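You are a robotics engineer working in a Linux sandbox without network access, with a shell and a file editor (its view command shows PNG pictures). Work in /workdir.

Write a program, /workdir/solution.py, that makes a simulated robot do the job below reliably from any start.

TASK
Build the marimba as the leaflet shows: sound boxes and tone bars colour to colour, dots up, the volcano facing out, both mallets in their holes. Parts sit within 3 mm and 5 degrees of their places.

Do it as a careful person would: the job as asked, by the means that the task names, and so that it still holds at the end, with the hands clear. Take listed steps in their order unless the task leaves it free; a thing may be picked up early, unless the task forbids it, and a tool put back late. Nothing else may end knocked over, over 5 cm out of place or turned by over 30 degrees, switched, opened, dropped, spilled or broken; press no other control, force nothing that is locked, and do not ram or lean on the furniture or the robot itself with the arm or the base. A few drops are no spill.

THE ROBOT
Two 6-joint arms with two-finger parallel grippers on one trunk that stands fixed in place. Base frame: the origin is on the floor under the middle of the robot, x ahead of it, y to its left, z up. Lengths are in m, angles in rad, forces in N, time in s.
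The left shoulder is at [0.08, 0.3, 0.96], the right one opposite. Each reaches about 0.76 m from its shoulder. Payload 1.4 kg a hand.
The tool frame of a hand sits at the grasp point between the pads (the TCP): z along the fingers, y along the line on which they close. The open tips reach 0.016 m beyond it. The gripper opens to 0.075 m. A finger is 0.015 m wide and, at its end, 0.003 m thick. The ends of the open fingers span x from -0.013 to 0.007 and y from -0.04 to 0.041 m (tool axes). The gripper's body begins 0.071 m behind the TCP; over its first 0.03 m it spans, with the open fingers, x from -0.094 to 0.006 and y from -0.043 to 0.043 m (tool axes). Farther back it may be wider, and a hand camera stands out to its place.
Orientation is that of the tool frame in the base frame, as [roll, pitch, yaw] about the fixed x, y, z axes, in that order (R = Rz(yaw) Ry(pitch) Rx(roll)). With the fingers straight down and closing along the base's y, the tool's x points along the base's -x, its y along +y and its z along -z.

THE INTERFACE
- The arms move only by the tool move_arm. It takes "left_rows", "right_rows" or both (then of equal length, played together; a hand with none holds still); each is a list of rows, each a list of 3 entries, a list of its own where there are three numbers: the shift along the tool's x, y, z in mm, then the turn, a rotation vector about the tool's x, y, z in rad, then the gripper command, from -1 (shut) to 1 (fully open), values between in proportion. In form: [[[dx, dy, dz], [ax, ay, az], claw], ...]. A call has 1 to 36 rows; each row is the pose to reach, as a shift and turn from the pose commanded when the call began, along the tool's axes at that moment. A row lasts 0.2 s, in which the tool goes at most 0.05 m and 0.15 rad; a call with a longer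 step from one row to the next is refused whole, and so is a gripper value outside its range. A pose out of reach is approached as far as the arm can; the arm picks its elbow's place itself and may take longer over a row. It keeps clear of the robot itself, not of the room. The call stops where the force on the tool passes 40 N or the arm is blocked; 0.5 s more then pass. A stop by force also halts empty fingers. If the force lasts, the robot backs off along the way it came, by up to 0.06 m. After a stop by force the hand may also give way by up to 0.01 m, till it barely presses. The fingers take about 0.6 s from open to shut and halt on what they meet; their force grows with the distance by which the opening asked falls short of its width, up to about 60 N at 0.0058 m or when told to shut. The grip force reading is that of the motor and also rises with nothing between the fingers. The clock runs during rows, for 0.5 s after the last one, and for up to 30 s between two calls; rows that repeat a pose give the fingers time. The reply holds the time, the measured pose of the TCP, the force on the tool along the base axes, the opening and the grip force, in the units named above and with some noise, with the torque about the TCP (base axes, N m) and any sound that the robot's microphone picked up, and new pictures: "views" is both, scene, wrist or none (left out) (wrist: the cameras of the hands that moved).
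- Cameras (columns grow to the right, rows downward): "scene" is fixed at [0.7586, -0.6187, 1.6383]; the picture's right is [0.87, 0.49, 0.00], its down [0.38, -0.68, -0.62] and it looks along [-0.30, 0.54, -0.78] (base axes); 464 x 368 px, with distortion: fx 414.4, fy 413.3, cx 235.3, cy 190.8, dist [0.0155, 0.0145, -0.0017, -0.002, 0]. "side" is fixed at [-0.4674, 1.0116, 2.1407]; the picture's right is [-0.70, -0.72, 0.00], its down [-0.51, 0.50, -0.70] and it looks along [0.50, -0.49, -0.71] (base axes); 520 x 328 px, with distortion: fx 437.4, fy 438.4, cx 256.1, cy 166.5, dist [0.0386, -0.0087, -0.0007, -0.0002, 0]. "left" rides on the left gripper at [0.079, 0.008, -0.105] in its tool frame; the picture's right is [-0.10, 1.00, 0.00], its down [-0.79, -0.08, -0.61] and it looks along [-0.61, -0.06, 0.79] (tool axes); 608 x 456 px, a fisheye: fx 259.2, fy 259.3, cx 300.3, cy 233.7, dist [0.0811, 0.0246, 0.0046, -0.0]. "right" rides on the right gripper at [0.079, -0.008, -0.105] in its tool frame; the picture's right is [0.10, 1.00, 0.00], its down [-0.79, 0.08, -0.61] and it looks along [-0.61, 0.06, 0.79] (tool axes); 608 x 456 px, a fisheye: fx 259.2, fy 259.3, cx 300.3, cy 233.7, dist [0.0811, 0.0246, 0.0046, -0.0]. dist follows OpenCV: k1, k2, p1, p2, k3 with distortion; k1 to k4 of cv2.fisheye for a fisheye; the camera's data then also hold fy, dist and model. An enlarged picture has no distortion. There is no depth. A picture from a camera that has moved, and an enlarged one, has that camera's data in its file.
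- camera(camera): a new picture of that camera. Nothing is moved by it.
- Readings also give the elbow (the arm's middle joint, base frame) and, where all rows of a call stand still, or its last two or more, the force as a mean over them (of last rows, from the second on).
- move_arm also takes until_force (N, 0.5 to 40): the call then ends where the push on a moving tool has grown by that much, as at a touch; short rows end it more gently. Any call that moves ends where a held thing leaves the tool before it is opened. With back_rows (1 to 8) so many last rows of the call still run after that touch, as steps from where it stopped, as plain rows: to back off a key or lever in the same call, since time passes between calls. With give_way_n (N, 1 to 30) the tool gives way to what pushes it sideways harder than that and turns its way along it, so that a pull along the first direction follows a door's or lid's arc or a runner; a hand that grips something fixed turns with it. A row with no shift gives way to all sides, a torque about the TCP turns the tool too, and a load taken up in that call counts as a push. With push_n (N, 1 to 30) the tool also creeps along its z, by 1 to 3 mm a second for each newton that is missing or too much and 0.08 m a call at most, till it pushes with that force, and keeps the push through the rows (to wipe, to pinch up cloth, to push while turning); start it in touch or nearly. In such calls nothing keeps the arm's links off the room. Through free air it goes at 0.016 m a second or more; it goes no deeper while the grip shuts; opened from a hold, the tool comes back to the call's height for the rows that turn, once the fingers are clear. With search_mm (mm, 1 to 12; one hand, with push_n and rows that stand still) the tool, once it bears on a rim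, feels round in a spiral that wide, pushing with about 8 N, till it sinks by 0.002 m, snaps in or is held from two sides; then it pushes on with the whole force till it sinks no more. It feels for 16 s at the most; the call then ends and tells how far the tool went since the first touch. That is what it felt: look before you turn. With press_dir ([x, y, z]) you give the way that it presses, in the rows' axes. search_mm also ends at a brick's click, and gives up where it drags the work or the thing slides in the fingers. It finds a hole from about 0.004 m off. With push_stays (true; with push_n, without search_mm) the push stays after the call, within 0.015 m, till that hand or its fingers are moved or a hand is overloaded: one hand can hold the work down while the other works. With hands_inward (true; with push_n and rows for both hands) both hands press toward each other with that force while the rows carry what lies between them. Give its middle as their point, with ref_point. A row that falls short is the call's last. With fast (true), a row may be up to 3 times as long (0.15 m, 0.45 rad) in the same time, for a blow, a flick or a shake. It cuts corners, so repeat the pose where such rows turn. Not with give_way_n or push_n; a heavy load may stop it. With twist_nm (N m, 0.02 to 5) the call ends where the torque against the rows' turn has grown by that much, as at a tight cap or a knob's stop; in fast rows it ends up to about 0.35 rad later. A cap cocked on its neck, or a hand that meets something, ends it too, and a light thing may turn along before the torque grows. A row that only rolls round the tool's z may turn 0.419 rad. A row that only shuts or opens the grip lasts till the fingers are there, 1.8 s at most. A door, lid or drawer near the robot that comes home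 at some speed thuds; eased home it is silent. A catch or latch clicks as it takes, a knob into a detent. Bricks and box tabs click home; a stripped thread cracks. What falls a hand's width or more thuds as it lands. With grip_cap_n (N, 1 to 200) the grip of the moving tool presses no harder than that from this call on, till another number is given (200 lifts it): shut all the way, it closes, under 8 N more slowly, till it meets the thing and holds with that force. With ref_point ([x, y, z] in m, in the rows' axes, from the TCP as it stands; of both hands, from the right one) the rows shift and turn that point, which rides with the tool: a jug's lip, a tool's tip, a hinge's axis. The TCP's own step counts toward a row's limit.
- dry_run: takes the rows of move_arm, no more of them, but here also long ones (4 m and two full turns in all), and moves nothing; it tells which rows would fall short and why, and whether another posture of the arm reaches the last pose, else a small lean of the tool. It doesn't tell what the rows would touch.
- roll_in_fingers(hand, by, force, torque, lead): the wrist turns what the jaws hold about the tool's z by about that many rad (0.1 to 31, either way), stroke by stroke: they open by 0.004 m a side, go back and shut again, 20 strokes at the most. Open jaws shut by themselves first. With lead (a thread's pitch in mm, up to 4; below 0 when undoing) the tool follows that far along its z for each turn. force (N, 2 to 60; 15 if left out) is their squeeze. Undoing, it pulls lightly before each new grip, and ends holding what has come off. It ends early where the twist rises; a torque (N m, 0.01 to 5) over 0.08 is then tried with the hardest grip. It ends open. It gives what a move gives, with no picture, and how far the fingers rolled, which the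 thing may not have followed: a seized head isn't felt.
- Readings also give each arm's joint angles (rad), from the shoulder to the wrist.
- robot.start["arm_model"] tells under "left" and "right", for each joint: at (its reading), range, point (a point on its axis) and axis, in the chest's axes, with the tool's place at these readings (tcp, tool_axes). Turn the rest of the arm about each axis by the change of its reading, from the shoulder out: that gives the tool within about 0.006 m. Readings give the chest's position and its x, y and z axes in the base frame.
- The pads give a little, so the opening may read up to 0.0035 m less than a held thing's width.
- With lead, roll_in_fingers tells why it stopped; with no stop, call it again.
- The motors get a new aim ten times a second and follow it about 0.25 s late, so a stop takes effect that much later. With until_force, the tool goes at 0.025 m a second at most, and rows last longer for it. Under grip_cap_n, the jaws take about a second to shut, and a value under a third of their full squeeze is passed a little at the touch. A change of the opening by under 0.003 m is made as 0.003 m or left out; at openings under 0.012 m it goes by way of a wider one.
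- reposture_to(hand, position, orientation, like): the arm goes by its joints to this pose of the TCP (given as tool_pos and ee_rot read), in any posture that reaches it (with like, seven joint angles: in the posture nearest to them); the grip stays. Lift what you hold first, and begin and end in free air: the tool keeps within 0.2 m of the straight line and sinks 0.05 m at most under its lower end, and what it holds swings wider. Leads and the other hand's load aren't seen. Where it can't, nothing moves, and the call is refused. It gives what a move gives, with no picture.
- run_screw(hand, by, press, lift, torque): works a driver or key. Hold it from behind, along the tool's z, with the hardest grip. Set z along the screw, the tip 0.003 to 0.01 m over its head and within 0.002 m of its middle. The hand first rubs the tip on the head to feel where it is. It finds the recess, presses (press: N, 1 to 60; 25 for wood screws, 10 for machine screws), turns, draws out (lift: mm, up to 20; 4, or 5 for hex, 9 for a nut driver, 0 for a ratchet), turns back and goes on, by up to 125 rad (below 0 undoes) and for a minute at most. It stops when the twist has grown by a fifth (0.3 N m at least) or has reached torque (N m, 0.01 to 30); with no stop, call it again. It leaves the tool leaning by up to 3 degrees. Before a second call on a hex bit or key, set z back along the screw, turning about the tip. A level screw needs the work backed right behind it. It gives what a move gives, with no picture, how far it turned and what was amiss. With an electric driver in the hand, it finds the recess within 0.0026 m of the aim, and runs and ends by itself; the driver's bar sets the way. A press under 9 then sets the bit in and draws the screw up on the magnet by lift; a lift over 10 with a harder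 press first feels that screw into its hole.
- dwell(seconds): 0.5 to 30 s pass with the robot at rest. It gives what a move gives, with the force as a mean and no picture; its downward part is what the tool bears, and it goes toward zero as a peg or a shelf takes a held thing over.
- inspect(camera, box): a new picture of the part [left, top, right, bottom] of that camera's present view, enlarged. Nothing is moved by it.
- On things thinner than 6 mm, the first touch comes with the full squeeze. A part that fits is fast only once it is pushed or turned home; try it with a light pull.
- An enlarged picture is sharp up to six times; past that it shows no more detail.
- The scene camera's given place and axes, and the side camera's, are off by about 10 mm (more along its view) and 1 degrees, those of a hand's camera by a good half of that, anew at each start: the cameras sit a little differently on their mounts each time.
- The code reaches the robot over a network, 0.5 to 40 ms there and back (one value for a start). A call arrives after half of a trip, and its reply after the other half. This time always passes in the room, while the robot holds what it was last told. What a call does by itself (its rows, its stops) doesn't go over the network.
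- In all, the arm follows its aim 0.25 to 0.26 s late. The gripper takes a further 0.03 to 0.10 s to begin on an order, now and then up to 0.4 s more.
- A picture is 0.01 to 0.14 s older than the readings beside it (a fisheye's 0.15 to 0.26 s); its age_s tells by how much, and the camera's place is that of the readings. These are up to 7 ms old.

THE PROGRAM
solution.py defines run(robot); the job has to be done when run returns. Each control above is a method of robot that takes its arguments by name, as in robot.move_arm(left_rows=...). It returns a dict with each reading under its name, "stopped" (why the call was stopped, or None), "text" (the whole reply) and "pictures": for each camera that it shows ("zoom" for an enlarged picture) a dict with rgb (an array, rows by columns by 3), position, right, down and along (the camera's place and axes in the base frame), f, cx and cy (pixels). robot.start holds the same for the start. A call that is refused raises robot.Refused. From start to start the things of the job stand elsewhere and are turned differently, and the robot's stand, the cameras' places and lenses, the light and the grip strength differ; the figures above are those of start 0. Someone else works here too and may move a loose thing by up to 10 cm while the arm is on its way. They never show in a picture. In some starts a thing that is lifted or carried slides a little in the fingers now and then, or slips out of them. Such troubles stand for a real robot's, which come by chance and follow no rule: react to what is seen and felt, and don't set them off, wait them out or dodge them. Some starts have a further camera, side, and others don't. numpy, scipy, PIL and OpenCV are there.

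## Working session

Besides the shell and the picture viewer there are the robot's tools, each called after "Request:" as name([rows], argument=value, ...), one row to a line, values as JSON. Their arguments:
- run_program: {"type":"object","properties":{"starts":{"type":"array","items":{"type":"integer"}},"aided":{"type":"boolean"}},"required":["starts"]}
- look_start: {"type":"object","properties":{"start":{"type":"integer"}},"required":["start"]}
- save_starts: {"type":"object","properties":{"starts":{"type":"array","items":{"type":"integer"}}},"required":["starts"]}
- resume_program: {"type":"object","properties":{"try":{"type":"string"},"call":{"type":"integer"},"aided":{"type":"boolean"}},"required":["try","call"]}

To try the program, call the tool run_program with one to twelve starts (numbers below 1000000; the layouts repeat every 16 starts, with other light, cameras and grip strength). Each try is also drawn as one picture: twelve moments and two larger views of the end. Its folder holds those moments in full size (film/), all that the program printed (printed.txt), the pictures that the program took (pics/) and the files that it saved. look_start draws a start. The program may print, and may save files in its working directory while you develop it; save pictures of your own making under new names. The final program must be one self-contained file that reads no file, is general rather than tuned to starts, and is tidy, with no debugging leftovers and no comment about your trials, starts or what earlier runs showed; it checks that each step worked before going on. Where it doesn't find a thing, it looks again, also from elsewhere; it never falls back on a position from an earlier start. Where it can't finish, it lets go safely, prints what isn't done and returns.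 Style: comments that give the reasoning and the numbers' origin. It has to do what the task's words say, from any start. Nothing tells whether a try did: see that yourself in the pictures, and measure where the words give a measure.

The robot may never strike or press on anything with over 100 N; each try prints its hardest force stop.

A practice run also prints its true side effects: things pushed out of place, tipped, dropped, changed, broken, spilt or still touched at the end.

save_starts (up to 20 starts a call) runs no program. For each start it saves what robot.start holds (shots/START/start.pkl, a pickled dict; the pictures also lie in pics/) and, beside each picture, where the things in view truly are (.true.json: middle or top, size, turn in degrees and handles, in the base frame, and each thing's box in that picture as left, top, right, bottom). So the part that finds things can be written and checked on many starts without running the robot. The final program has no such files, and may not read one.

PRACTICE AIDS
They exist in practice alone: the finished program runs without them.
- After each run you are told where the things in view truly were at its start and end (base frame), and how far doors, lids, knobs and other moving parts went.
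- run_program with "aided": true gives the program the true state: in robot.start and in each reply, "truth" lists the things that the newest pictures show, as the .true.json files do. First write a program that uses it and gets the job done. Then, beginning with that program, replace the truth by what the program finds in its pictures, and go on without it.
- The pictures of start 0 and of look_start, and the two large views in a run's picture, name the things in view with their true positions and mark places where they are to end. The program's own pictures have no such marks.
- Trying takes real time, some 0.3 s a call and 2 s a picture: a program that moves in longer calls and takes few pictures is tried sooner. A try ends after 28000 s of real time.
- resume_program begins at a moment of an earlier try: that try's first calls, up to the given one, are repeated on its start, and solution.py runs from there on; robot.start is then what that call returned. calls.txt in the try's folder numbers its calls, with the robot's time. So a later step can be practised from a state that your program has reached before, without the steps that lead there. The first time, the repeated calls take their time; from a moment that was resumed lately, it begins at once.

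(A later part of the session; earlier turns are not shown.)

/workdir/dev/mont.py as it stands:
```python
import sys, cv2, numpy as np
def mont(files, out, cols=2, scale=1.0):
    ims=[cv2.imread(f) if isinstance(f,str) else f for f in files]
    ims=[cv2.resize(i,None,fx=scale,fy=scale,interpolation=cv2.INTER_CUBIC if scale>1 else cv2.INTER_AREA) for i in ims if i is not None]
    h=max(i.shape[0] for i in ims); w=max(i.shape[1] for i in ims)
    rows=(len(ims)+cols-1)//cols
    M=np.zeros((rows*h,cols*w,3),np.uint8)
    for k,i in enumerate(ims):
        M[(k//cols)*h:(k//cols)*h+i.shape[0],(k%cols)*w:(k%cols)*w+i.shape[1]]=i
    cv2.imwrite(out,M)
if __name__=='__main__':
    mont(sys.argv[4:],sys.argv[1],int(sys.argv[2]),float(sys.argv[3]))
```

```bash
cd /workdir; cat src/j_nudge.py
```

```text
# ======================================================================================
# Nudging: what the fingers can't get round is first dragged, pushed or raked to where they can
# ======================================================================================

# Attitudes of the tool against the arm's plane: leaning outward, leaning sideways, and rolled.
STANCES = np.array([ry(-out) @ rx(aside) @ rz(roll) @ FINGERS_DOWN for out, aside, roll in
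                    DEG * grid((-20, 0, 15, 28, 38, 46, 53, 60, 67), (0, -18, 18, -36, 36), (0, -45, 45, -85, 85, -108, 108))])
SHUT_TIPS, SHUT_SHANKS = MM * grid((-4.6, 6), (-3, 3), [FINGER_TIP]), MM * grid((-28.7, 6), (-7, 7), [-12])
STROKES = MM * np.array([16, 26, 38, 52, 68, 86, 106, 128])
# A press (N) that stands out from the joints' friction, and the share of a drag that a bar and other parts follow.
PRESS, BAR_FOLLOWS, OTHER_FOLLOWS = 5, 0.5, 0.8
# A push starts this far off the side, and is made longer by that and by what the hand stays behind.
STAND_OFF, PUSH_SLACK = 5 * MM, 12 * MM

# The tool's pose at the start, the touched point in the thing's axes, its move, and the thing's pose after that.
Nudge = collections.namedtuple("Nudge", "arm tool point move press follows end")
# What nudging a thing is for. Of many poses of it, `rough` gives the prices (infinite where they are no good)
# and `lure` how far they are from good ones; `exact` gives the price of the pose that it is supposed to have.
Aim = collections.namedtuple("Aim", "rough exact lure")


def touches(group):
    """Free points along the side faces of the first of some things, in its own axes, with their normals.
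    A part that lies on the table can also be dragged by its top."""
    found, thing, shape = [], group[0], group[0].shape
    draggable = thing.name in PARTS and thing.centre[2] < LYING
    top, blocks = carry(thing.T, shape.hull)[:, 2].max(), shape.blocks[:2 if thing.name in PARTS else None]
    for block in blocks[np.ptp(blocks, axis=1).max(1) > 0.025].reshape(-1, 2, 2, 2, 3):
        for face in (block[0], block[1], block[:, 0], block[:, 1], block[:, :, 0], block[:, :, 1]):
            middle, spans = face.mean((0, 1)), [(face[1] - face[0]).mean(0) / 2, (face[:, 1] - face[:, 0]).mean(0) / 2]
            normal = unit(np.cross(*spans))
            normal *= np.sign(normal @ (middle - block.mean((0, 1, 2))))
            long = max(spans, key=lambda span: norm(thing.T[:2, :3] @ span))
            count = np.searchsorted([0.024, 0.12, 0.22], norm(thing.T[:2, :3] @ long))
            for share in np.arange(-count, count + 1) / max(count, 1):
                point, rise = middle + share * (long - 0.009 * unit(long)), thing.T[2, :3] @ normal
                height = spot(thing.T, point)[2]
                if abs(rise) < 0.3 and height > TABLE_TOP + 5 * MM or draggable and rise > 0.8 and height > top - 0.025:
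                    found.append((point, normal))
    return [(point, normal) for point, normal in found
            if trace(spot(thing.T, point + 0.04 * normal), -(thing.T[:3, :3] @ normal)[None], group)[0][0] > 0.038]


def towed(thing, T, point, ways, lengths):
    """The poses (ways, lengths) of a thing whose point is moved in straight lines. It swings in behind
    that point like a trailer: at the rate at which the rubbing of all its underside is least."""
    hitch, outline = spot(T, point), carry(T, thing.shape.hull)[:, :2]
    lever = (spot(T, thing.shape.middle) - hitch) * [1, 1, 0]
    rate = norm(lever) / (lever @ lever + norm(outline - (hitch + lever)[:2]).max() ** 2)
    before = np.arctan2(np.cross(-ways, lever)[:, 2], -ways @ lever)[:, None]
    turn = 2 * np.arctan(np.tan(before / 2) * np.exp(-rate * lengths)) - before
    return pose(rz(turn), hitch + ways[:, None] * lengths[:, None]) @ shift(-hitch) @ T


class Nudges:
    """A best-first search for strokes that bring a thing, and the things that ride on it, to a good pose.
    `loads` names the arms that may be used, each with the mallet that it rakes with or None for its shut fingers."""

    def __init__(self, world, thing, loads):
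        self.world, self.thing, self.loads, group = world, thing, loads, world.group(thing)
        self.blocks = blocks_at(solid(group), inv(self.thing.T))
        self.spaces = [world.space(arm, group, HOME) for arm in loads]
        self.touches = touches(group)
        # Loose parts on the table may be shoved along, at a price, unless they lie near its edge.
        self.edge = world["table"].T[0, 3]
        others = [thing for thing in world.scene if thing not in group and not world.holder(thing)]
        loose = [thing for thing in others if thing.name in PARTS and thing.centre[2] < TABLE_TOP + 0.03
                 and thing.centre[0] > self.edge + 0.07]
        self.firm, self.loose = solid([thing for thing in others if thing not in loose]), solid(loose + [world["trunk"]])

    def stances(self, space, T, point, normal):
        """The best few poses of the tool for touching a point, with their prices."""
        arm, load, place, side = space.arm, self.loads[space.arm], spot(T, point), T[:3, :3] @ normal * [1, 1, 0]
        R = rz(np.arctan2(place[1] + 0.3 * arm.side, place[0] - 0.06)) @ STANCES
        tips = (carry(load[1], load[0].hull) if load else SHUT_TIPS) @ np.swapaxes(R, 1, 2)
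        lowest = tips[..., 2].min(1, keepdims=True)
        weights = np.exp((lowest - tips[..., 2]) / (2 * MM))
        tools = pose(R, place - np.c_[np.einsum("nk,nkc->nc", weights, tips[..., :2]) / weights.sum(1)[:, None], lowest])
        if load:
            # A smooth stick that leans over the thing would only ride up on its edge.
            sticks = R @ load[1][:3, 2]
            tools = shift(-2 * MM * UP) @ tools[sticks @ side > -0.35 * sticks[:, 2]]
        own, tools = blocks_at(self.blocks, T), tools[arm.solve(tools)[1] > -0.2]
        if norm(side) > 0.8:
            # The tip starts so far off the side that what is above it clears the thing's top edge.
            gaps = np.arange(STAND_OFF, 0.05, 0.003)
            trials = (shift(np.outer(gaps, side))[:, None] @ tools).reshape(-1, 4, 4)
            front = blocks_at(load[0].blocks, trials @ load[1]) if load else hand_blocks(trials, 0.0)[:, :8]
            clear = (clearance(front, own, STAND_OFF) > 0.7 * STAND_OFF).reshape(len(gaps), -1)
            tools = trials.reshape(len(gaps), -1, 4, 4)[clear.argmax(0), np.arange(len(tools))][clear.any(0)]
        elif load:
            tools = tools[:0]
        q, margin = arm.solve(shift(np.outer([3 * MM, 30 * MM], UP))[:, None] @ tools)
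        good = margin.min(0) > 0.02
        tools, q, margin = tools[good], q[:, good], margin[0, good]
        room = np.minimum(self.room(space, q[0], own), self.room(space, q[1]))
        # A leaning hand drags poorly: its soft wrist gives, and the tip skates.
        lean = (0.7 if norm(side) > 0.8 else 10) * (1 + tools[:, 2, 2])
        prices = np.where((room > 0) & (lean < 3.5), tightness(room / 2) + strain(q[0], margin) + lean, np.inf)
        if self.thing.shape is FRAME:
            # Against that much weight a finger whose flank leads its tip rides up, too.
            ahead = -side @ tools[:, :3, :3]
            prices[(ahead @ SHUT_SHANKS.T).max(1) > (ahead @ SHUT_TIPS.T).max(1) + 7 * MM] = np.inf
        chosen = assorted(tools, prices, 3)
        return tools[chosen], prices[chosen]

    def room(self, space, q, also=None, force=(0, 0, 0)):
        load = self.loads[space.arm]
        room = space.room(q, np.ptp(load[0].hull[:, 0]) if load else 0.0, 2 * ROOMY, also, force)
        return np.minimum(room, space.load_room(q, load)) if load and len(q) else room

    def strokes(self, T):
        """Every stroke that can be made with the thing at this pose, and its price."""
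        at_first = [clearance(blocks_at(self.blocks, T[None]), blocks, MM)[0] for blocks in (self.firm, self.loose)]
        centre = spot(T, self.thing.shape.middle)
        nearest = min(centre[0], self.edge + 0.02)
        farthest = max(shoulder_distance(centre), 0.6 if self.thing.name in PARTS else 1)
        for point, normal in self.touches:
            stances = [(space, *self.stances(space, T, point, normal)) for space in self.spaces]
            if not any(len(tools) for _, tools, _ in stances):
                continue
            inward = -T[:3, :3] @ normal
            pushes = abs(inward[2]) < 0.6
            if pushes:
                angles = np.arctan2(inward[1], inward[0]) + np.array([0, -1, 1]) * (10 if any(self.loads.values()) else 20) * DEG
            else:
                angles = heading(self.world["rack" if "rack" in self.world.things else "frame"].T) + np.arange(16) * np.pi / 8
            ways, follows = rz(angles)[..., 0], 1 if pushes else BAR_FOLLOWS if self.thing.shape in BARS else OTHER_FOLLOWS
            ends = towed(self.thing, T, point, ways, follows * STROKES)
            firm, loose = (np.maximum(min(first, 0) - clearance(blocks_at(self.blocks, ends.reshape(-1, 4, 4)), blocks, MM), 0)
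                           .reshape(ends.shape[:2]) for first, blocks in zip(at_first, (self.firm, self.loose)))
            # A pushed thing may stray by 15 degrees, a dragged one by 5, and even so it has to stay on the table.
            middles = spot(ends, self.thing.shape.middle)
            fine = (firm < 2.5 * MM) & (middles[..., 0] - (0.27 if pushes else 0.09) * STROKES > nearest)
            if pushes:
                fine &= (ends[..., :3, :3] @ -normal * ways[:, None]).sum(-1) > np.cos(35 * DEG)
            else:
                below = spot(T, point) + ways[:, None] * (STROKES[:, None] + 4 * MM) - 4 * MM * UP
                below = np.einsum("wkij,wkj->wki", inv(ends)[..., :3, :3], below - ends[..., :3, 3])
                fine &= self.thing.shape.depth_inside(below.reshape(-1, 3)).reshape(fine.shape) > 0
            fine = np.logical_and.accumulate(fine, 1)
            # Moving a thing outward is dear where it could end beyond all reach; the frame would hide what is behind it, too.
            outward = (carry(ends - self.thing.T, FRAME.hull)[..., 0].max(-1) - 0.055 if self.thing.shape is FRAME
                       else shoulder_distance(middles) - farthest)
            price = (1 + 0.3 * pushes + STROKES / 0.15 + np.cumsum(np.minimum(loose / 0.01, 1), 1) * 0.6
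                     + np.maximum(outward, 0) / 0.005)
            for space, tools, prices in stances:
                for tool, own_price in zip(tools, prices):
                    moves = ways[:, None] * (STROKES[:, None] + pushes * PUSH_SLACK)
                    q, margin = space.arm.solve(shift(moves + 3 * MM * UP) @ tool)
                    good, room = np.logical_and.accumulate(fine & (margin > 0.01), 1), np.zeros(fine.shape)
                    room[good] = self.room(space, q[good], force=-PRESS * UP * (not pushes))
                    room = np.minimum.accumulate(room, 1)
                    for way, k in zip(*np.nonzero(room > 0)):
                        yield (price[way, k] + own_price + tightness(room[way, k]) / 2,
                               Nudge(space.arm, tool, point, ways[way] * STROKES[k], 0 if pushes else PRESS,
                                     follows, ends[way, k]))

    def marks(self, poses):
        """Coordinates in which poses lie about as far apart as their points do."""
        turn = (poses @ inv(self.thing.T))[..., :2, 0]
        return np.concatenate([spot(poses, self.thing.shape.middle)[..., :2], 0.8 * self.thing.shape.radius * turn], -1)

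    def first(self, aim, rounds):
        """The price of the cheapest series of strokes, and the first of them. If no good pose is found at a fair
        price, a series that gets well toward one will do, at a guessed price; failing that there is no stroke."""
        poses, spent, firsts, opened, checked = self.thing.T[None], np.zeros(1), [None], [], set()
        prices, lures, marks = np.full(1, np.inf), aim.lure(poses), self.marks(poses)
        cells, best = {tuple(np.round(marks[0] / 0.009))}, (np.inf, None)
        for _ in range(rounds):
            tried = (norm(marks[:, None] - marks[opened]) < 0.022).any(1)
            promise = np.where(tried | (spent + 2 > best[0]), np.inf, spent + lures / 0.04)
            if np.isinf(promise.min()):
                break
            k, fresh = promise.argmin(), []
            opened.append(k)
            strokes = list(self.strokes(poses[k]))
            tools = inv(poses[k]) @ np.reshape([nudge.tool for _, nudge in strokes], (-1, 4, 4))
            costs = spent[k] + np.array([price for price, _ in strokes]) + (k == 0) * self.world.shunning(self.thing, tools)
            for j in np.argsort(costs):
                cell = tuple(np.round(self.marks(strokes[j][1].end) / 0.009))
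                fresh += [] if cell in cells else [j]
                cells.add(cell)
            if not fresh:
                continue
            ends = np.array([strokes[j][1].end for j in fresh])
            firsts += [firsts[k] or strokes[j][1] for j in fresh]
            poses, spent = np.concatenate([poses, ends]), np.append(spent, costs[fresh])
            marks = np.vstack([marks, self.marks(ends)])
            prices, lures = np.append(prices, aim.rough(ends)), np.append(lures, aim.lure(ends))
            for _ in range(5):
                # A stroke never ends quite as planned, so a pose is worth less if those round it are no good.
                good = np.nonzero(np.isfinite(prices))[0]
                apart = norm(marks[good, None] - marks)
                weights = np.exp(-0.5 * (apart / (0.006 + 0.15 * apart[:, :1])) ** 2)
                totals = (spent[good] + 1.5 * prices[good]
                          + 6 * (weights * (prices > prices[good, None] + 2)).sum(1) / weights.sum(1))
                if not len(good) or good[totals.argmin()] in checked:
                    best = (totals.min(), firsts[good[totals.argmin()]]) if len(good) else best
                    break
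                j = good[totals.argmin()]
                with self.world.supposing(self.thing, poses[j]):
                    exact = aim.exact()
                alike = (apart[totals.argmin()] < 0.012) & ~np.isin(np.arange(len(prices)), list(checked))
                prices[alike] += max(exact - prices[j], 0)
                checked.add(j)
                best = min(best, (totals.min() + 1.5 * exact, firsts[j]), key=lambda entry: entry[0])
        TRACE('search', self.thing.name, len(opened), len(poses), round(best[0], 1), round(lures[0], 3), round(lures.min(), 3))
        guesses = np.where(lures < lures[0] - 0.025, 20 + spent / 3 + 14 * lures / (lures[0] + 1e-9), np.inf)
        return min(best, (guesses.min(), firsts[guesses.argmin()]), key=lambda entry: entry[0])


def nudge(world, thing, plan):
    """Come down on the thing or beside it, make the stroke, and find it again."""
    TRACE('do', 'nudge', thing, plan)
    arm, planned = plan.arm, thing.T
    world.attempt = thing, inv(planned) @ plan.tool

    def tip():
        return arm.hold[:3, 3] if arm.held else SHUT_TIPS.mean(0)

    touch = spot(plan.tool, tip()) - spot(planned, plan.point)
    world.park(world.other(arm))
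    world.travel(arm, arm.solve(shift(0.03 * UP) @ plan.tool)[0], None if arm.held else 0.0)
    world.look(arm, [thing] + [arm.held] * bool(arm.held), thing.centre)
    tool = shift(spot(thing.T, plan.point) + touch - spot(plan.tool, tip())) @ plan.tool
    if max(thing.away_from(planned), gap(tool, plan.tool)[0]) > 10 * MM:
        raise Setback(f"the {thing.name} isn't quite where it was")
    arm.glide(shift(HOVER * UP) @ tool)
    arm.settle(tool, tip()[None], 2 * MM, UP)
    arm.glide(tool)
    slack, before = 0 if plan.press else PUSH_SLACK, thing.T
    world.suspects.add(thing.name)
    went = arm.haul(plan.move + slack * unit(plan.move), plan.press)
    world.slide(thing, towed(thing, before, plan.point, unit(went[None]),
                             plan.follows * np.array([max(norm(went) - slack, 0)]))[0, 0])
    arm.glide(shift(0.03 * UP - slack * unit(went)) @ arm.tool)
    arm.start_afresh()
    world.track(thing, [world.picture(arm.name, PAST_FINGERS)] + world.close_ups(thing.centre, thing.shape.radius + 0.06),
                norm(went) / 3 + 0.01)
    swept = blocks_at(thing.shape.blocks, blend(before, thing.T, np.linspace(0.2, 1, 5))).reshape(-1, 8, 3)
    world.suspects |= {other.name for other in world.scene if other.name in PARTS and other not in [*world.group(thing), arm.held]
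                       and other.name not in world.seated and clearance(solid([other])[None], swept, MM)[0] < -2 * MM}
    world.look(arm, [thing], thing.centre)
    TRACE('nudged', thing, before, plan.end)
    if thing.away_from(before) < 0.3 * norm(carry(plan.end, thing.shape.hull) - carry(planned, thing.shape.hull)).max():
        raise Setback(f"the {thing.name} hardly moved")


def grasp_prices(world, lead, shape, poses, slacks, without=()):
    """A function that tells, for poses of `lead`, the price of the best grasp on a part that goes along
    with it from one of `poses`. Only some of the grasps are tried that the things in between leave free."""
    grasps, group = grasps_of(shape).leaning(leans_at(shape, poses[0])[:3]), world.group(lead)
    tools = (poses[:, None] @ (grasps.T @ grasps.lean)).reshape(-1, 4, 4)
    steep = np.nonzero(tools[:, 2, 2] < (0.1 if lead.shape is FRAME else -0.4))[0]
    tools, grasps = tools[steep], grasps[steep % len(grasps)]
    blocks = hand_blocks(tools, grasps.width + slacks[0])
    room = (blocks[..., 2].min(-1) - TABLE_TOP - PADS[:HAND_BLOCKS]).min(-1)
    around = [thing for thing in group if thing.shape is not shape]
    if around:
        room[room > 0] = clearance(blocks[room > 0], solid(around), ROOMY, PADS[:HAND_BLOCKS])
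    chosen = assorted(tools, np.where(room > 0, grasps.cost + tightness(room), np.inf), 110)
    grasps = Grasps(inv(lead.T) @ tools[chosen], grasps.width[chosen], (grasps.cost + bool(around) * tightness(room))[chosen])
    spaces = [world.space(arm, group + list(without), HOME) for arm in world.arms.values()]

    def prices(leads):
        least = np.full(len(leads), np.inf)
        for stops in (Stops(space, shape, leads, grasps, slacks[[0, 2]]) for space in spaces):
            np.minimum.at(least, stops.place, stops.cost)
        return least

    return prices


def hindrance_prices(world, lead, thing):
    """A function that tells, for poses of `lead`, the price of the best grasp on another thing that stays put."""
    group, blocks, costs = world.group(lead), [], []
    for arm in world.arms.values():
        stops = Stops(world.space(arm, group + [thing], HOME), thing.shape, thing.T[None],
                      grasps_of(thing.shape).leaning(leans_at(thing.shape, thing.T)), TAKING_SLACKS[:2])
        tools = stops.poses @ stops.grasps.T @ stops.grasps.lean
        hands = hand_blocks(tools, stops.opening)
        chosen = assorted(tools, stops.cost - clearance(hands, solid(group), ROOMY, PADS[:HAND_BLOCKS]) / 0.02, 20)
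        blocks, costs = blocks + list(hands[chosen]), costs + list(stops.cost[chosen])

    def prices(leads):
        rooms = [clearance(blocks_at(hand, lead.T @ inv(leads)), solid(group), 2 * ROOMY, PADS[:HAND_BLOCKS]) for hand in blocks]
        return np.min([np.where(room > 0, cost + tightness(room / 2), np.inf) for room, cost in zip(rooms, costs)]
                      + [np.full(len(leads), np.inf)], 0)

    return prices


def shoulder_distance(points):
    return np.hypot(points[..., 0] - 0.06, np.abs(points[..., 1]) - 0.3)


def no_lure(poses):
    return np.zeros(len(poses))


def out_of_line(lead, thing):
    """A function that tells, for poses of `lead`, how far it is in the way of a thing. To one before it, it only has to
    keep a hand's room. For one behind it, it has to leave the lane from the nearer shoulder: to one side, or toward the robot."""
    way = thing.centre - (0.06, np.copysign(0.3, thing.centre[1]), 0)
    lane = inv(pose(rz(np.arctan2(way[1], way[0])), thing.centre))

    def nearness(poses):
        place = spot(inv(poses), thing.centre)
        return np.maximum(0.08 - norm(place - np.clip(place, lead.shape.low, lead.shape.high)), 0)

    def overlap(poses):
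        x, y, _ = np.moveaxis(carry(lane @ poses, lead.shape.hull), -1, 0)
        aside, ahead = np.maximum(0.1 + np.minimum(y.max(1), -y.min(1)), MM), np.maximum(0.25 + x.max(1), MM)
        return 2 * aside * ahead / (aside + ahead)

    return nearness if spot(inv(lead.T), thing.centre)[1] * inv(lead.T)[1, 3] > 0 else overlap


def ways_to_the_open(world, lead):
    """A function that tells, for poses of a thing, how far it has to go, round what else is there,
    to open table that fingers pointing down can reach (0.53 m from a shoulder)."""
    step, group = 0.015, world.group(lead)
    xs, ys = (np.arange(low - 0.05, high + 0.05, step) for low, high in WORK_AREA.T)
    cells, others = grid(xs, ys, [TABLE_TOP]), [thing for thing in world.scene if thing not in group and not world.holder(thing)]
    posts = blocks_at(MM * cuboid((-1, 1), (-1, 1), (0, 200))[None], shift(cells))
    room, firm = (np.minimum(clearance(posts, solid(things), 0.07), cells[:, 0] - world["table"].T[0, 3])
                  for things in (others, [thing for thing in others if thing.name not in PARTS]))
    slowness = (1 + 2 * (room < 0.03) + 2 * (firm < 0.035) + 30 * (firm < 0.012)).reshape(len(xs), -1)
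    far = np.where((firm > 0.06) & (room > 0.04) & (shoulder_distance(cells) < 0.53), 0.0, 9).reshape(slowness.shape)
    for _ in range(len(ys)):
        far = np.min([np.roll(far, tuple(way.astype(int)), (0, 1)) + step * norm(way) * slowness
                      for way in grid(*[(-1, 0, 1)] * 2)], 0)
    return lambda poses: map_coordinates(far, ((spot(poses, lead.shape.middle) - cells[0])[:, :2] / step).T,
                                         order=1, mode="nearest")
```

```bash
cd /workdir; cat src/k_task.py
```

```text
# ======================================================================================
# The job
# ======================================================================================

# The leaflet's steps after the frame. Within a step the order is free.
STEPS = [BOX_NAMES[:4], BOX_NAMES[4:], ["panel"], BAR_NAMES[:4], BAR_NAMES[4:], MALLET_NAMES]
HANDOVER_PRICE, EASY_TAKING, FAIR_TAKING, FAIR_PRICE, EASY_NUDGE = 1.5, 2.8, 4.5, 9, 12
# Taking, handing over and putting 19 parts makes about 60 steps. Far beyond that, or after the same setback
# many times, the job is given up.
MOST_STEPS, MOST_REPEATS = 150, 8

# How a part gets to its seat: the stop at which it is taken (None if it is in hand), and the handovers on the way.
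Plan = collections.namedtuple("Plan", "cost start meetings")


def usable_grasps(world, thing):
    grasps = grasps_of(thing.shape)
    return Grasps(grasps.T, grasps.width, grasps.cost + world.shunning(thing, grasps.T))


def takings(world, arm, thing):
    return stops_to_take(world, arm, thing, usable_grasps(world, thing).leaning(leans_at(thing.shape, thing.T)), HOME)


def joined(stops):
    return Grasps(*(np.concatenate([getattr(stop.grasp, column) for stop in stops])
                    for column in ("T", "width", "cost", "number")))


def plan_for(world, thing):
    """The cheapest way to the seat: in one grasp, or from hand to hand once or twice. None if there is none."""
    holder, grasps = world.holder(thing), usable_grasps(world, thing)
    takes = {} if holder else {arm: takings(world, arm, thing) for arm in world.arms.values()}
    if not holder and not any(takes.values()):
        return None
    puts = {arm: stops_to_put(world, arm, thing, grasps, HOME) for arm in world.arms.values()}
    plans = [Plan(np.inf, None, [])]
    if holder:
        held = present_grasp(holder)
        stop = stops_to_put(world, holder, thing, held, HOME).best()
        plans += [Plan(stop.cost + world.shunning(thing, held.T)[0], None, [])] if stop else []
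    for arm, take_at in takes.items():
        both, i, j = np.intersect1d(take_at.grasps.number, puts[arm].grasps.number, return_indices=True)
        for k in assorted(grasps.T[both], take_at.cost[i] + puts[arm].cost[j] - grasps.cost[both], 20):
            if take_at[i[k]] and puts[arm][j[k]]:
                plans.append(Plan(take_at[i[k]].cost + puts[arm][j[k]].cost - grasps.cost[both[k]], take_at[i[k]], []))
    best = min(plans, key=lambda plan: plan.cost)
    if best.cost < HANDOVER_PRICE + 1:
        return best
    firsts = ([(holder, None, held, 0)] if holder else
              [(arm, stop, stop.grasp, stop.cost) for arm, stops in takes.items() for stop in stops.some(12)])
    lasts = {arm: stops.some(24) for arm, stops in puts.items()}
    middles, chains = grasps[assorted(grasps.T, grasps.cost, 90)], []
    onward = {arm: np.array([crowding(stop.grasp, middles) + stop.cost for stop in stops]) for arm, stops in lasts.items()}
    for arm, start, grasp, cost in firsts:
        stops = lasts[world.other(arm)]
        for stop, price in zip(stops, crowding(grasp, joined(stops)) if stops else ()):
            chains.append((cost + HANDOVER_PRICE + price + stop.cost, arm, start, [grasp, stop.grasp]))
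        if lasts[arm]:
            prices = cost + 2 * HANDOVER_PRICE + crowding(grasp, middles) + middles.cost + onward[arm]
            chains += [(prices[last, k], arm, start, [grasp, middles[[k]], lasts[arm][last].grasp])
                       for last, k in zip(*np.nonzero(prices <= np.sort(prices, None)[:60].max()))]
    known = {}
    for cost, arm, start, chain_ in sorted(chains, key=lambda entry: entry[0]):
        if cost + 0.6 >= best.cost or len(known) > (25 if np.isfinite(best.cost) else 150):
            break
        meetings = []
        for giver, given, taken in zip((arm, world.other(arm)), chain_, chain_[1:]):
            key = giver.name, given.number[0], taken.number[0], given is not chain_[0]
            if all(meetings) and key not in known:
                known[key] = meeting(world, giver, thing, given, taken)
            meetings.append(known.get(key))
        if all(meetings) and cost + sum(each.cost for each in meetings) < best.cost:
            best = Plan(cost + sum(each.cost for each in meetings), start, meetings)
    return best if np.isfinite(best.cost) else None


def best_taking(world, thing):
    stops = [takings(world, arm, thing).best() for arm in world.arms.values()]
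    return min(filter(None, stops), key=lambda stop: stop.cost, default=None)


def taking_price(world, thing):
    stop = best_taking(world, thing)
    return stop.cost if stop else np.inf


def seating_price(world, thing):
    stops = [stops_to_put(world, arm, thing, grasps_of(thing.shape), HOME).best() for arm in world.arms.values()]
    return min((stop.cost for stop in stops if stop), default=np.inf)


def do_best(options, dearest=np.inf):
    """Carry out the cheapest of some (price, action) if it is cheap enough; gives whether it was."""
    price, action = min(options, key=lambda option: option[0])
    TRACE('options', [round(option[0], 1) for option in options])
    if price < dearest:
        action()
    return price < dearest


class Job:
    def __init__(self, robot):
        self.world, self.first_poses, self.effort = World(robot), {}, 1

    def due(self):
        """The parts that are still to be fitted in the earliest step that has any."""
        return next(filter(None, ([name for name in step if name not in self.world.seated] for step in STEPS)), [])

    def strayed(self, thing, poses):
        """How far furniture is from where it was first seen, as a share of the 5 cm or 30 degrees allowed."""
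        first = self.first_poses.setdefault(thing.name, thing.T)
        turn = (poses @ inv(first))[..., :2, 0]
        return np.maximum(norm(spot(poses, thing.shape.middle) - spot(first, thing.shape.middle)) / 0.05,
                          np.abs(np.arctan2(turn[..., 1], turn[..., 0])) / (30 * DEG))

    def nudging(self, thing, aim, rounds, loads=None):
        """The price of nudging a thing, and a function that makes the first stroke."""
        price, plan = Nudges(self.world, thing, loads or dict.fromkeys(self.world.arms.values())).first(aim, rounds * self.effort)
        return price, lambda: nudge(self.world, thing, plan)

    def set_aside(self, thing):
        stop = best_taking(self.world, thing)
        if stop:
            TRACE('do', 'aside', thing, stop)
            take(self.world, thing, stop)
            lay_down(self.world, stop.arm)
        return bool(stop)

    # ---- ways to help a part that can't be fitted as matters stand

    def freeing(self, thing, lead=None):
        """What to nudge so that a part becomes clearly easier to take, and the aim of that.
        It is the part itself, or the stand that it is in, unless something in the way is named."""
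        world, limit = self.world, taking_price(self.world, thing) - 1.5
        if lead:
            prices, lure = hindrance_prices(world, lead, thing), out_of_line(lead, thing) if lead.shape is FRAME else no_lure
        else:
            lead = world["stand"] if "stand" in world.things and thing in world.group(world["stand"]) else thing
            prices, lure = grasp_prices(world, lead, thing.shape, thing.T[None], TAKING_SLACKS), ways_to_the_open(world, lead)

        def rough(poses):
            found = prices(poses)
            return np.where(found < limit, found, np.inf)

        def exact():
            price = taking_price(world, thing)
            return price if price < limit else np.inf

        def toll(poses):
            """Furniture that is moved far has to be moved back."""
            return 0 if lead is thing else np.clip(2 * self.strayed(lead, poses) - 1.4, 0, None) ** 0.5 * 2

        return lead, Aim(lambda poses: rough(poses) + toll(poses), lambda: exact() + toll(lead.T), lure)

    def bring_seat_near(self, thing):
        world, frame, place = self.world, self.world["frame"], SEATS[thing.name][:3, 3]
        limit = seating_price(world, thing) - 1.5
        if limit < 2:
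            return False
        prices = grasp_prices(world, frame, thing.shape, frame.T @ berth_of(world, thing.name).poses[[0, 1, -2, -1]],
                              LEAVING_SLACKS)
        return do_best([self.nudging(frame, Aim(prices, lambda: seating_price(world, thing),
                                                lambda poses: shoulder_distance(spot(poses, place))), 3)])

    def clear_round(self, thing):
        """Take away a part that lies on it or hinders the grasp."""
        world = self.world
        near = [other for other in world.scene if other.name in PARTS and other is not thing and other.name not in world.seated
                and other.shape is not MALLET and distance(other, thing, 0.07) < 0.07]
        now, *freed = [grasp_prices(world, thing, thing.shape, thing.T[None], TAKING_SLACKS, without)(thing.T[None])[0]
                       for without in [[]] + [[other] for other in near]]
        on_top = [other.centre[2] > thing.centre[2] + 5 * MM and distance(other, thing, 4 * MM) < 4 * MM
                  and lain_down(other) is None for other in near]
        return any((freed[k] < min(now - 1, 3) or on_top[k]) and self.set_aside(near[k]) for k in np.argsort(freed))

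    def pushing_away(self, name, thing, surcharge):
        """The option of sliding the rack or the frame away from a part."""
        lead = self.world.things.get(name)
        if not lead or thing in self.world.group(lead) or distance(thing, lead, 0.2) > (0.19 if name == "frame" else 0.06):
            return []
        price, action = self.nudging(*self.freeing(thing, lead), 5 if name == "frame" else 3)
        return [(price + surcharge, action)]

    def raking(self, lead, aim):
        """The options of fetching a mallet as a rake. It is held by its head and bent toward the camera by
        about 40 degrees: so its stick can go steeply down behind the frame while the hand lies far over."""
        world, options = self.world, []
        mallets = [world[name] for name in MALLET_NAMES if name in world.things and name not in [*self.due(), *world.seated]]
        for arm, mallet in itertools.product(world.arms.values(), mallets):
            grasps = usable_grasps(world, mallet)
            x, _, z = inv(grasps.T)[:, :3, 3].T
            stop = stops_to_take(world, arm, mallet, grasps[np.hypot(x - 0.12, z - 0.15) < 0.025], HOME).best()
            if stop and shoulder_distance(mallet.centre) > norm(mallet.centre[:2] - (0.06, -0.3 * arm.side)) - MM:
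                price = self.nudging(lead, aim, 5, {arm: (MALLET, inv(stop.grasp.T[0]))})[0]
                options.append((price + stop.cost + 6, functools.partial(take, world, mallet, stop)))
        return options

    def make_way(self, things):
        """Do one thing toward one of some parts, if anything can be done. Plain remedies are taken at once;
        awkward ones are weighed against each other, and each that has been tried in vain gets dearer."""
        if any(self.bring_seat_near(thing) or self.clear_round(thing) for thing in things):
            return True
        aims = {}
        for thing in things:
            aims[thing] = self.freeing(thing)
            if do_best([self.nudging(*aims[thing], 4)], EASY_NUDGE):
                return True
        return any(do_best([self.nudging(*aims[thing], 12)] + self.raking(*aims[thing])
                           + self.pushing_away("rack", thing, 1.5) + self.pushing_away("frame", thing, 8)) for thing in things)

    # ---- the course of the work

    def go_on_with(self, arm, due):
        """The next move for a hand that holds something: a part that is due, a rake, or one that was in the way."""
        world, thing = self.world, arm.held
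        plan = thing.name in due and plan_for(world, thing)
        if thing.shape is MALLET and thing.name not in due and any(
                taking_price(world, world[name]) > EASY_TAKING
                and do_best([self.nudging(*self.freeing(world[name]), 5, {arm: arm.load})])
                for name in due):
            return
        TRACE('do', 'held', arm.held, plan)
        if not plan:
            put_aside(world, arm)
        elif plan.meetings:
            hand_over(world, plan.meetings[0])
        else:
            put_home(world, arm)

    def put_back(self, name):
        """Nudge the rack or the stand back if it has strayed."""
        thing = self.world.things.get(name)
        if not thing or self.strayed(thing, thing.T) < 0.8:
            return False
        aim = Aim(lambda poses: np.where(self.strayed(thing, poses) < 0.6, 2 * self.strayed(thing, poses), np.inf), lambda: 0.0,
                  lambda poses: 0.1 * self.strayed(thing, poses))
        return do_best([self.nudging(thing, aim, 6)])

    def step(self):
        """One move toward the goal, chosen afresh from how things stand. Gives False when nothing is left to do."""
        world, due = self.world, [name for name in self.due() if name in self.world.things]
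        for arm in world.arms.values():
            if arm.held:
                self.go_on_with(arm, due)
                return True
        if any(world.seated >= set(served) and self.put_back(name)
               for name, served in (("rack", BOX_NAMES), ("stand", ["panel"]))):
            return True
        plans = {}
        for name in due:
            plans[name] = plan_for(world, world[name])
            if plans[name] and (plans[name].cost < FAIR_PRICE or plans[name].start.cost < FAIR_TAKING):
                break
        else:
            if self.make_way([world[name] for name in due]):
                return True
        if not any(plans.values()):
            if due and not any(self.set_aside(world[name]) for name in due):
                # It is looked at again, and the search for nudges goes deeper.
                self.effort = min(self.effort + 1, 4)
                world.suspects.add(due[0])
                raise Setback(f"the {due[0]} can't be reached")
            return bool(due)
        name = min(filter(plans.get, plans), key=lambda name: plans[name].cost)
        TRACE('do', 'take', world[name], plans[name])
        self.effort = 1
        take(world, world[name], plans[name].start)
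        return True

    def recover(self):
        """After a setback: remember what failed, and settle what the hands still hold.
        A part that has failed three times as it lies in the hand is laid down, to be taken anew."""
        world, attempt = self.world, self.world.attempt
        world.failures += [attempt] if attempt else []
        world.attempt = None
        for arm in world.arms.values():
            if arm.held:
                arm.mishaps += bool(attempt) and attempt[0] is arm.held
                arm.grip(0)
                if arm.width < EMPTY_JAWS:
                    world.lose(arm)
            if arm.held and arm.held.name in world.suspects:
                world.has_slid(arm)
            world.back_out(arm)
        for arm in world.arms.values():
            if arm.held and arm.mishaps >= 3:
                lay_down(world, arm)

    def work(self):
        """Step after step, each from what is known by then. Looking round waits while a part is on its way
        to its seat, unless the frame is in doubt; a part that was sought in vain waits till it is needed.
        It is done when a last look finds every part in its seat."""
        world, setbacks, upset = self.world, collections.Counter(), False
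        for _ in range(MOST_STEPS):
            try:
                TRACE('step', self)
                if upset:
                    self.recover()
                upset, world.attempt = False, None
                due, unseen = set(self.due()), PARTS.keys() - world.things.keys()
                busy = any(arm.held and arm.held.name in due for arm in world.arms.values())
                doubts = [name for name in world.suspects if not world.holder(world.things.get(name, self))]
                if "frame" not in world.things:
                    world.take_stock(world.survey())
                elif "frame" in doubts or doubts and not busy:
                    world.review()
                elif not busy and (unseen - world.missed or due and due <= unseen):
                    world.review(everywhere=True)
                elif not self.step() and world.all_home():
                    return
            except Setback as setback:
                print(f"Setback: {setback}.")
                TRACE('setback', setback)
                setbacks[str(setback)] += 1
                upset = True
                if setbacks[str(setback)] == MOST_REPEATS:
                    return

    def wind_up(self):
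        """Empty the hands, take them clear and tell what is left."""
        for _ in range(4):
            try:
                self.recover()
                for arm in sorted(self.world.arms.values(), key=lambda arm: not arm.held):
                    if arm.held:
                        lay_down(self.world, arm)
                    self.world.park(arm)
                break
            except Setback as setback:
                print(f"Setback: {setback}.")
        left = [name for name in SEATS if name not in self.world.seated]
        print("Not fitted: " + ", ".join(left) + "." if left else "The marimba is built.")


def run(robot):
    job = Job(robot)
    job.work()
    job.wind_up()
```

```bash
cd /workdir; export OMP_NUM_THREADS=1; python dev/mont.py v/m.png 2 1.5 runs/025_start111/film/05_490s.png runs/025_start111/film/06_775s.png runs/025_start111/film/07_1074s.png runs/025_start111/film/08_1325s.png; awk '$2>480 && $2<1330' runs/025_start111/calls.txt | awk '{printf "%s:%s:%s ", $1,$2,substr($4,1,4)} END{print ""}' | fold -w 200 | head -60
```

```text
252:487.1:move 253:490.0:move 254:490.8:repo 255:492.3:move 256:492.3:insp 257:498.2:move 258:500.4:move 259:500.4:insp 260:503.8:move 261:503.8:insp 262:510.1:move 263:510.2:insp 264:510.2:insp 265:5
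10.2:insp 266:510.3:insp 267:510.3:insp 268:510.4:insp 269:510.4:insp 270:510.5:insp 271:510.5:insp 272:510.6:insp 273:510.6:insp 274:510.6:insp 275:517.3:move 276:517.3:insp 277:520.1:move 278:520.2:
insp 279:522.7:move 280:522.8:insp 281:525.6:move 282:525.6:insp 283:528.0:move 284:528.0:insp 285:530.5:move 286:530.5:insp 287:536.8:move 288:536.9:insp 289:540.7:move 290:540.7:insp 291:544.2:move 
292:544.3:insp 293:551.5:move 294:551.5:insp 295:558.1:move 296:558.1:insp 297:561.1:move 298:561.1:insp 299:566.3:move 300:568.2:move 301:573.4:move 302:573.4:insp 303:575.9:move 304:576.0:insp 305:5
78.5:move 306:578.5:insp 307:581.3:move 308:581.3:insp 309:583.6:move 310:583.6:insp 311:586.0:move 312:586.1:insp 313:592.3:move 314:592.3:insp 315:596.1:move 316:596.2:insp 317:599.6:move 318:599.6:
insp 319:605.0:move 320:605.0:insp 321:610.4:move 322:610.5:insp 323:617.2:move 324:617.2:insp 325:628.9:move 326:628.9:insp 327:632.1:move 328:632.2:insp 329:633.5:move 330:635.0:move 331:636.0:move 
332:637.7:move 333:637.8:insp 334:643.1:move 335:643.1:insp 336:645.5:move 337:645.5:insp 338:645.6:insp 339:645.6:insp 340:647.4:move 341:648.5:move 342:649.6:move 343:649.7:insp 344:649.7:insp 345:6
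49.8:insp 346:651.5:move 347:652.7:move 348:654.0:move 349:655.8:move 350:657.5:move 351:657.5:insp 352:657.6:insp 353:657.6:insp 354:659.2:move 355:661.2:move 356:661.2:insp 357:661.3:insp 358:661.3:
insp 359:666.9:move 360:667.0:insp 361:674.4:move 362:677.1:move 363:677.1:insp 364:683.6:move 365:683.7:insp 366:688.6:move 367:688.7:insp 368:701.0:move 369:702.6:move 370:702.6:insp 371:702.6:insp 
372:702.7:insp 373:705.3:move 374:706.6:move 375:708.0:move 376:709.3:move 377:710.6:move 378:712.0:move 379:713.3:move 380:714.7:move 381:716.0:move 382:717.4:move 383:718.7:move 384:720.0:move 385:7
22.2:move 386:723.0:repo 387:723.0:insp 388:723.0:insp 389:723.1:insp 390:723.6:insp 391:723.7:insp 392:723.7:insp 393:735.8:move 394:736.9:move 395:743.3:move 396:743.3:insp 397:743.4:insp 398:743.4:
insp 399:746.2:move 400:747.5:move 401:748.9:move 402:750.2:move 403:751.5:move 404:752.9:move 405:754.2:move 406:755.6:move 407:756.9:move 408:758.2:move 409:759.6:move 410:760.9:move 411:762.9:move 
412:763.6:repo 413:763.6:insp 414:763.7:insp 415:763.8:insp 416:764.3:insp 417:764.3:insp 418:764.4:insp 419:770.8:move 420:770.8:insp 421:770.9:insp 422:770.9:insp 423:773.6:move 424:775.0:move 425:7
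76.3:move 426:777.7:move 427:779.0:move 428:780.4:move 429:781.7:move 430:783.0:move 431:784.4:move 432:785.7:move 433:787.1:move 434:788.4:move 435:789.9:move 436:791.8:move 437:792.5:repo 438:792.6:
insp 439:792.6:insp 440:792.7:insp 441:793.0:insp 442:793.1:insp 443:793.1:insp 444:796.8:move 445:796.8:insp 446:799.4:move 447:799.4:insp 448:801.1:move 449:802.3:move 450:803.7:move 451:805.9:move 
452:808.0:move 453:810.2:move 454:810.2:insp 455:814.2:move 456:814.2:insp 457:819.5:move 458:822.5:move 459:822.5:insp 460:824.6:move 461:824.6:insp 462:826.4:move 463:827.8:move 464:828.8:move 465:8
30.9:move 466:834.9:move 467:834.9:insp 468:843.1:move 469:843.1:insp 470:844.9:move 471:845.0:insp 472:845.0:insp 473:845.1:insp 474:846.8:move 475:848.0:move 476:849.1:move 477:850.5:move 478:852.2:
move 479:854.0:move 480:855.7:move 481:855.7:insp 482:855.8:insp 483:855.8:insp 484:857.5:move 485:859.7:move 486:859.7:insp 487:859.8:insp 488:859.8:insp 489:865.6:move 490:872.8:move 491:875.8:move 
492:875.8:insp 493:881.9:move 494:884.1:move 495:884.1:insp 496:888.5:move 497:895.6:move 498:898.6:move 499:898.6:insp 500:907.5:move 501:910.4:move 502:914.6:move 503:914.6:insp 504:916.4:move 505:9
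17.5:move 506:918.6:move 507:919.8:move 508:921.1:move 509:922.1:move 510:923.6:move 511:925.0:move 512:926.1:move 513:927.2:move 514:928.7:move 515:930.6:move 516:930.7:insp 517:937.9:move 518:937.9:
insp 519:943.9:move 520:944.0:insp 521:946.2:move 522:946.2:insp 523:948.0:move 524:949.1:move 525:950.3:move 526:951.8:move 527:952.7:move 528:954.8:move 529:959.2:move 530:959.2:insp 531:965.6:move 
532:965.6:insp 533:967.7:move 534:967.7:insp 535:967.8:insp 536:967.9:insp 537:969.7:move 538:970.8:move 539:972.0:move 540:972.0:insp 541:972.1:insp 542:972.1:insp 543:974.0:move 544:975.4:move 545:9
77.3:move 546:979.2:move 547:979.3:insp 548:979.4:insp 549:979.4:insp 550:981.2:move 551:983.4:move 552:983.4:insp 553:983.5:insp 554:983.5:insp 555:1019.5:move 556:1019.5:insp 557:1019.6:insp 558:105
7.3:move 559:1058.3:move 560:1065.7:move 561:1067.0:move 562:1067.0:insp 563:1067.1:insp 564:1067.1:insp 565:1069.9:move 566:1071.1:move 567:1072.2:move 568:1073.8:move 569:1075.1:move 570:1076.5:move
 571:1077.8:move 572:1079.1:move 573:1080.5:move 574:1081.8:move 575:1083.2:move 576:1084.5:move 577:1085.8:move 578:1088.4:move 579:1089.1:repo 580:1089.2:insp 581:1089.2:insp 582:1089.3:insp 583:108
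9.5:insp 584:1089.6:insp 585:1089.7:insp 586:1097.5:move 587:1098.9:move 588:1098.9:insp 589:1106.1:move 590:1109.1:move 591:1109.1:insp 592:1115.4:move 593:1115.4:insp 594:1120.4:move 595:1120.4:insp
 596:1124.0:move 597:1131.2:move 598:1134.1:move 599:1134.1:insp 600:1140.2:move 601:1142.3:move 602:1142.3:insp 603:1146.7:move 604:1153.9:move 605:1156.8:move 606:1156.8:insp 607:1166.4:move 608:117
1.1:move 609:1171.1:insp 610:1175.6:move 611:1175.6:insp 612:1175.7:insp 613:1183.0:move 614:1185.8:move 615:1185.8:insp 616:1188.2:move 617:1188.3:insp 618:1195.3:move 619:1199.0:move 620:1199.1:insp
 621:1203.5:move 622:1203.6:insp 623:1203.6:insp 624:1203.6:insp 625:1203.7:insp 626:1203.7:insp 627:1203.8:insp 628:1203.8:insp 629:1203.8:insp 630:1203.9:insp 631:1203.9:insp 632:1204.0:insp 633:120
4.0:insp 634:1210.5:move 635:1210.6:insp 636:1213.1:move 637:1213.1:insp 638:1215.6:move 639:1215.7:insp 640:1218.5:move 641:1218.5:insp 642:1220.9:move 643:1221.0:insp 644:1223.5:move 645:1223.5:insp
 646:1229.8:move 647:1229.8:insp 648:1233.6:move 649:1233.6:insp 650:1237.0:move 651:1237.0:insp 652:1245.0:move 653:1247.4:move 654:1247.4:insp 655:1252.4:move 656:1252.4:insp 657:1259.0:move 658:125
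9.0:insp 659:1264.1:move 660:1266.2:move 661:1271.5:move 662:1271.5:insp 663:1274.0:move 664:1274.0:insp 665:1276.5:move 666:1276.5:insp 667:1279.3:move 668:1279.3:insp 669:1281.7:move 670:1281.7:insp
 671:1284.1:move 672:1284.1:insp 673:1290.4:move 674:1290.4:insp 675:1294.2:move 676:1294.2:insp 677:1297.6:move 678:1297.6:insp 679:1301.6:move 680:1301.6:insp 681:1308.5:move 682:1308.5:insp 683:131
4.4:move 684:1314.4:insp 685:1325.1:move 686:1325.1:insp 687:1325.1:insp 688:1325.2:insp 689:1325.2:insp 690:1325.3:insp 691:1325.3:insp 692:1325.3:insp 693:1325.4:insp 694:1325.4:insp 695:1325.5:insp
 696:1325.5:insp 697:1325.5:insp 
```

```bash
cd /workdir; export OMP_NUM_THREADS=1; cat dev/mont.py; ls runs/025_start111/pics | awk -F_ '$1>=553 && $1<=625' | grep png | tr '\n' ' '; python dev/mont.py v/m.png 5 0.42 $(ls runs/025_start111/pics/*.png | awk -F'[/_]' '{n=$5+0; if (n>=553 && n<=612) print}')
```

```text
import sys, cv2, numpy as np
def mont(files, out, cols=2, scale=1.0):
    ims=[cv2.imread(f) if isinstance(f,str) else f for f in files]
    ims=[cv2.resize(i,None,fx=scale,fy=scale,interpolation=cv2.INTER_CUBIC if scale>1 else cv2.INTER_AREA) for i in ims if i is not None]
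    h=max(i.shape[0] for i in ims); w=max(i.shape[1] for i in ims)
    rows=(len(ims)+cols-1)//cols
    M=np.zeros((rows*h,cols*w,3),np.uint8)
    for k,i in enumerate(ims):
        M[(k//cols)*h:(k//cols)*h+i.shape[0],(k%cols)*w:(k%cols)*w+i.shape[1]]=i
    cv2.imwrite(out,M)
if __name__=='__main__':
    mont(sys.argv[4:],sys.argv[1],int(sys.argv[2]),float(sys.argv[3]))
561_zoom.png 563_zoom.png 565_zoom.png 567_zoom.png 575_zoom.png 578_zoom.png 580_zoom.png 581_zoom.png 582_zoom.png 586_zoom.png 587_zoom.png 588_zoom.png 593_zoom.png 594_zoom.png 595_zoom.png 598_zoom.png 599_zoom.png 600_zoom.png 603_zoom.png 604_zoom.png 609_zoom.png 610_zoom.png 611_zoom.png 
```

View /workdir/v/m.png

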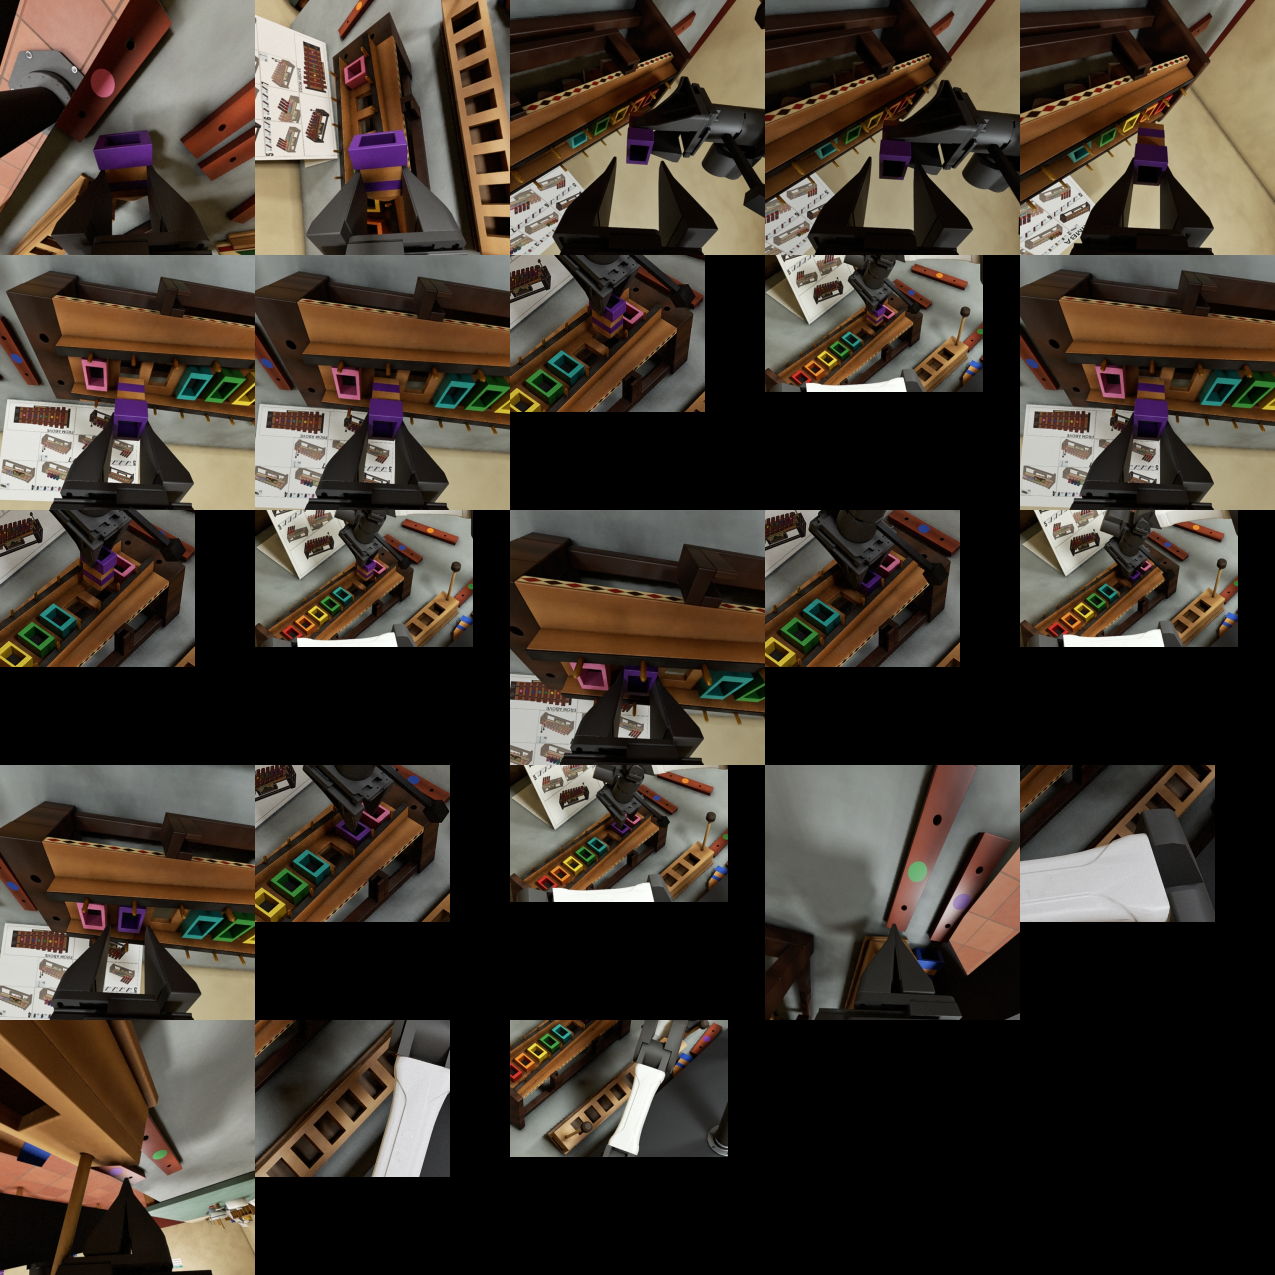

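```bash
cd /workdir; export OMP_NUM_THREADS=1; F=$(ls runs/025_start111/pics/*.png | awk -F'[/_]' '{n=$5+0; if (n>=603 && n<=672) print}'); for f in $F; do basename $f | tr '\n' ' '; done; python dev/mont.py v/m.png 5 0.5 $(echo $F | tr ' ' '\n' | head -25)
```

```text
603_zoom.png 604_zoom.png 609_zoom.png 610_zoom.png 611_zoom.png 628_zoom.png 629_zoom.png 630_zoom.png 631_zoom.png 632_zoom.png 633_zoom.png 636_zoom.png 639_zoom.png 641_zoom.png 643_zoom.png 648_zoom.png 651_zoom.png 655_zoom.png 658_zoom.png 660_zoom.png 661_zoom.png 664_zoom.png 666_zoom.png 670_zoom.png 672_zoom.png 
```

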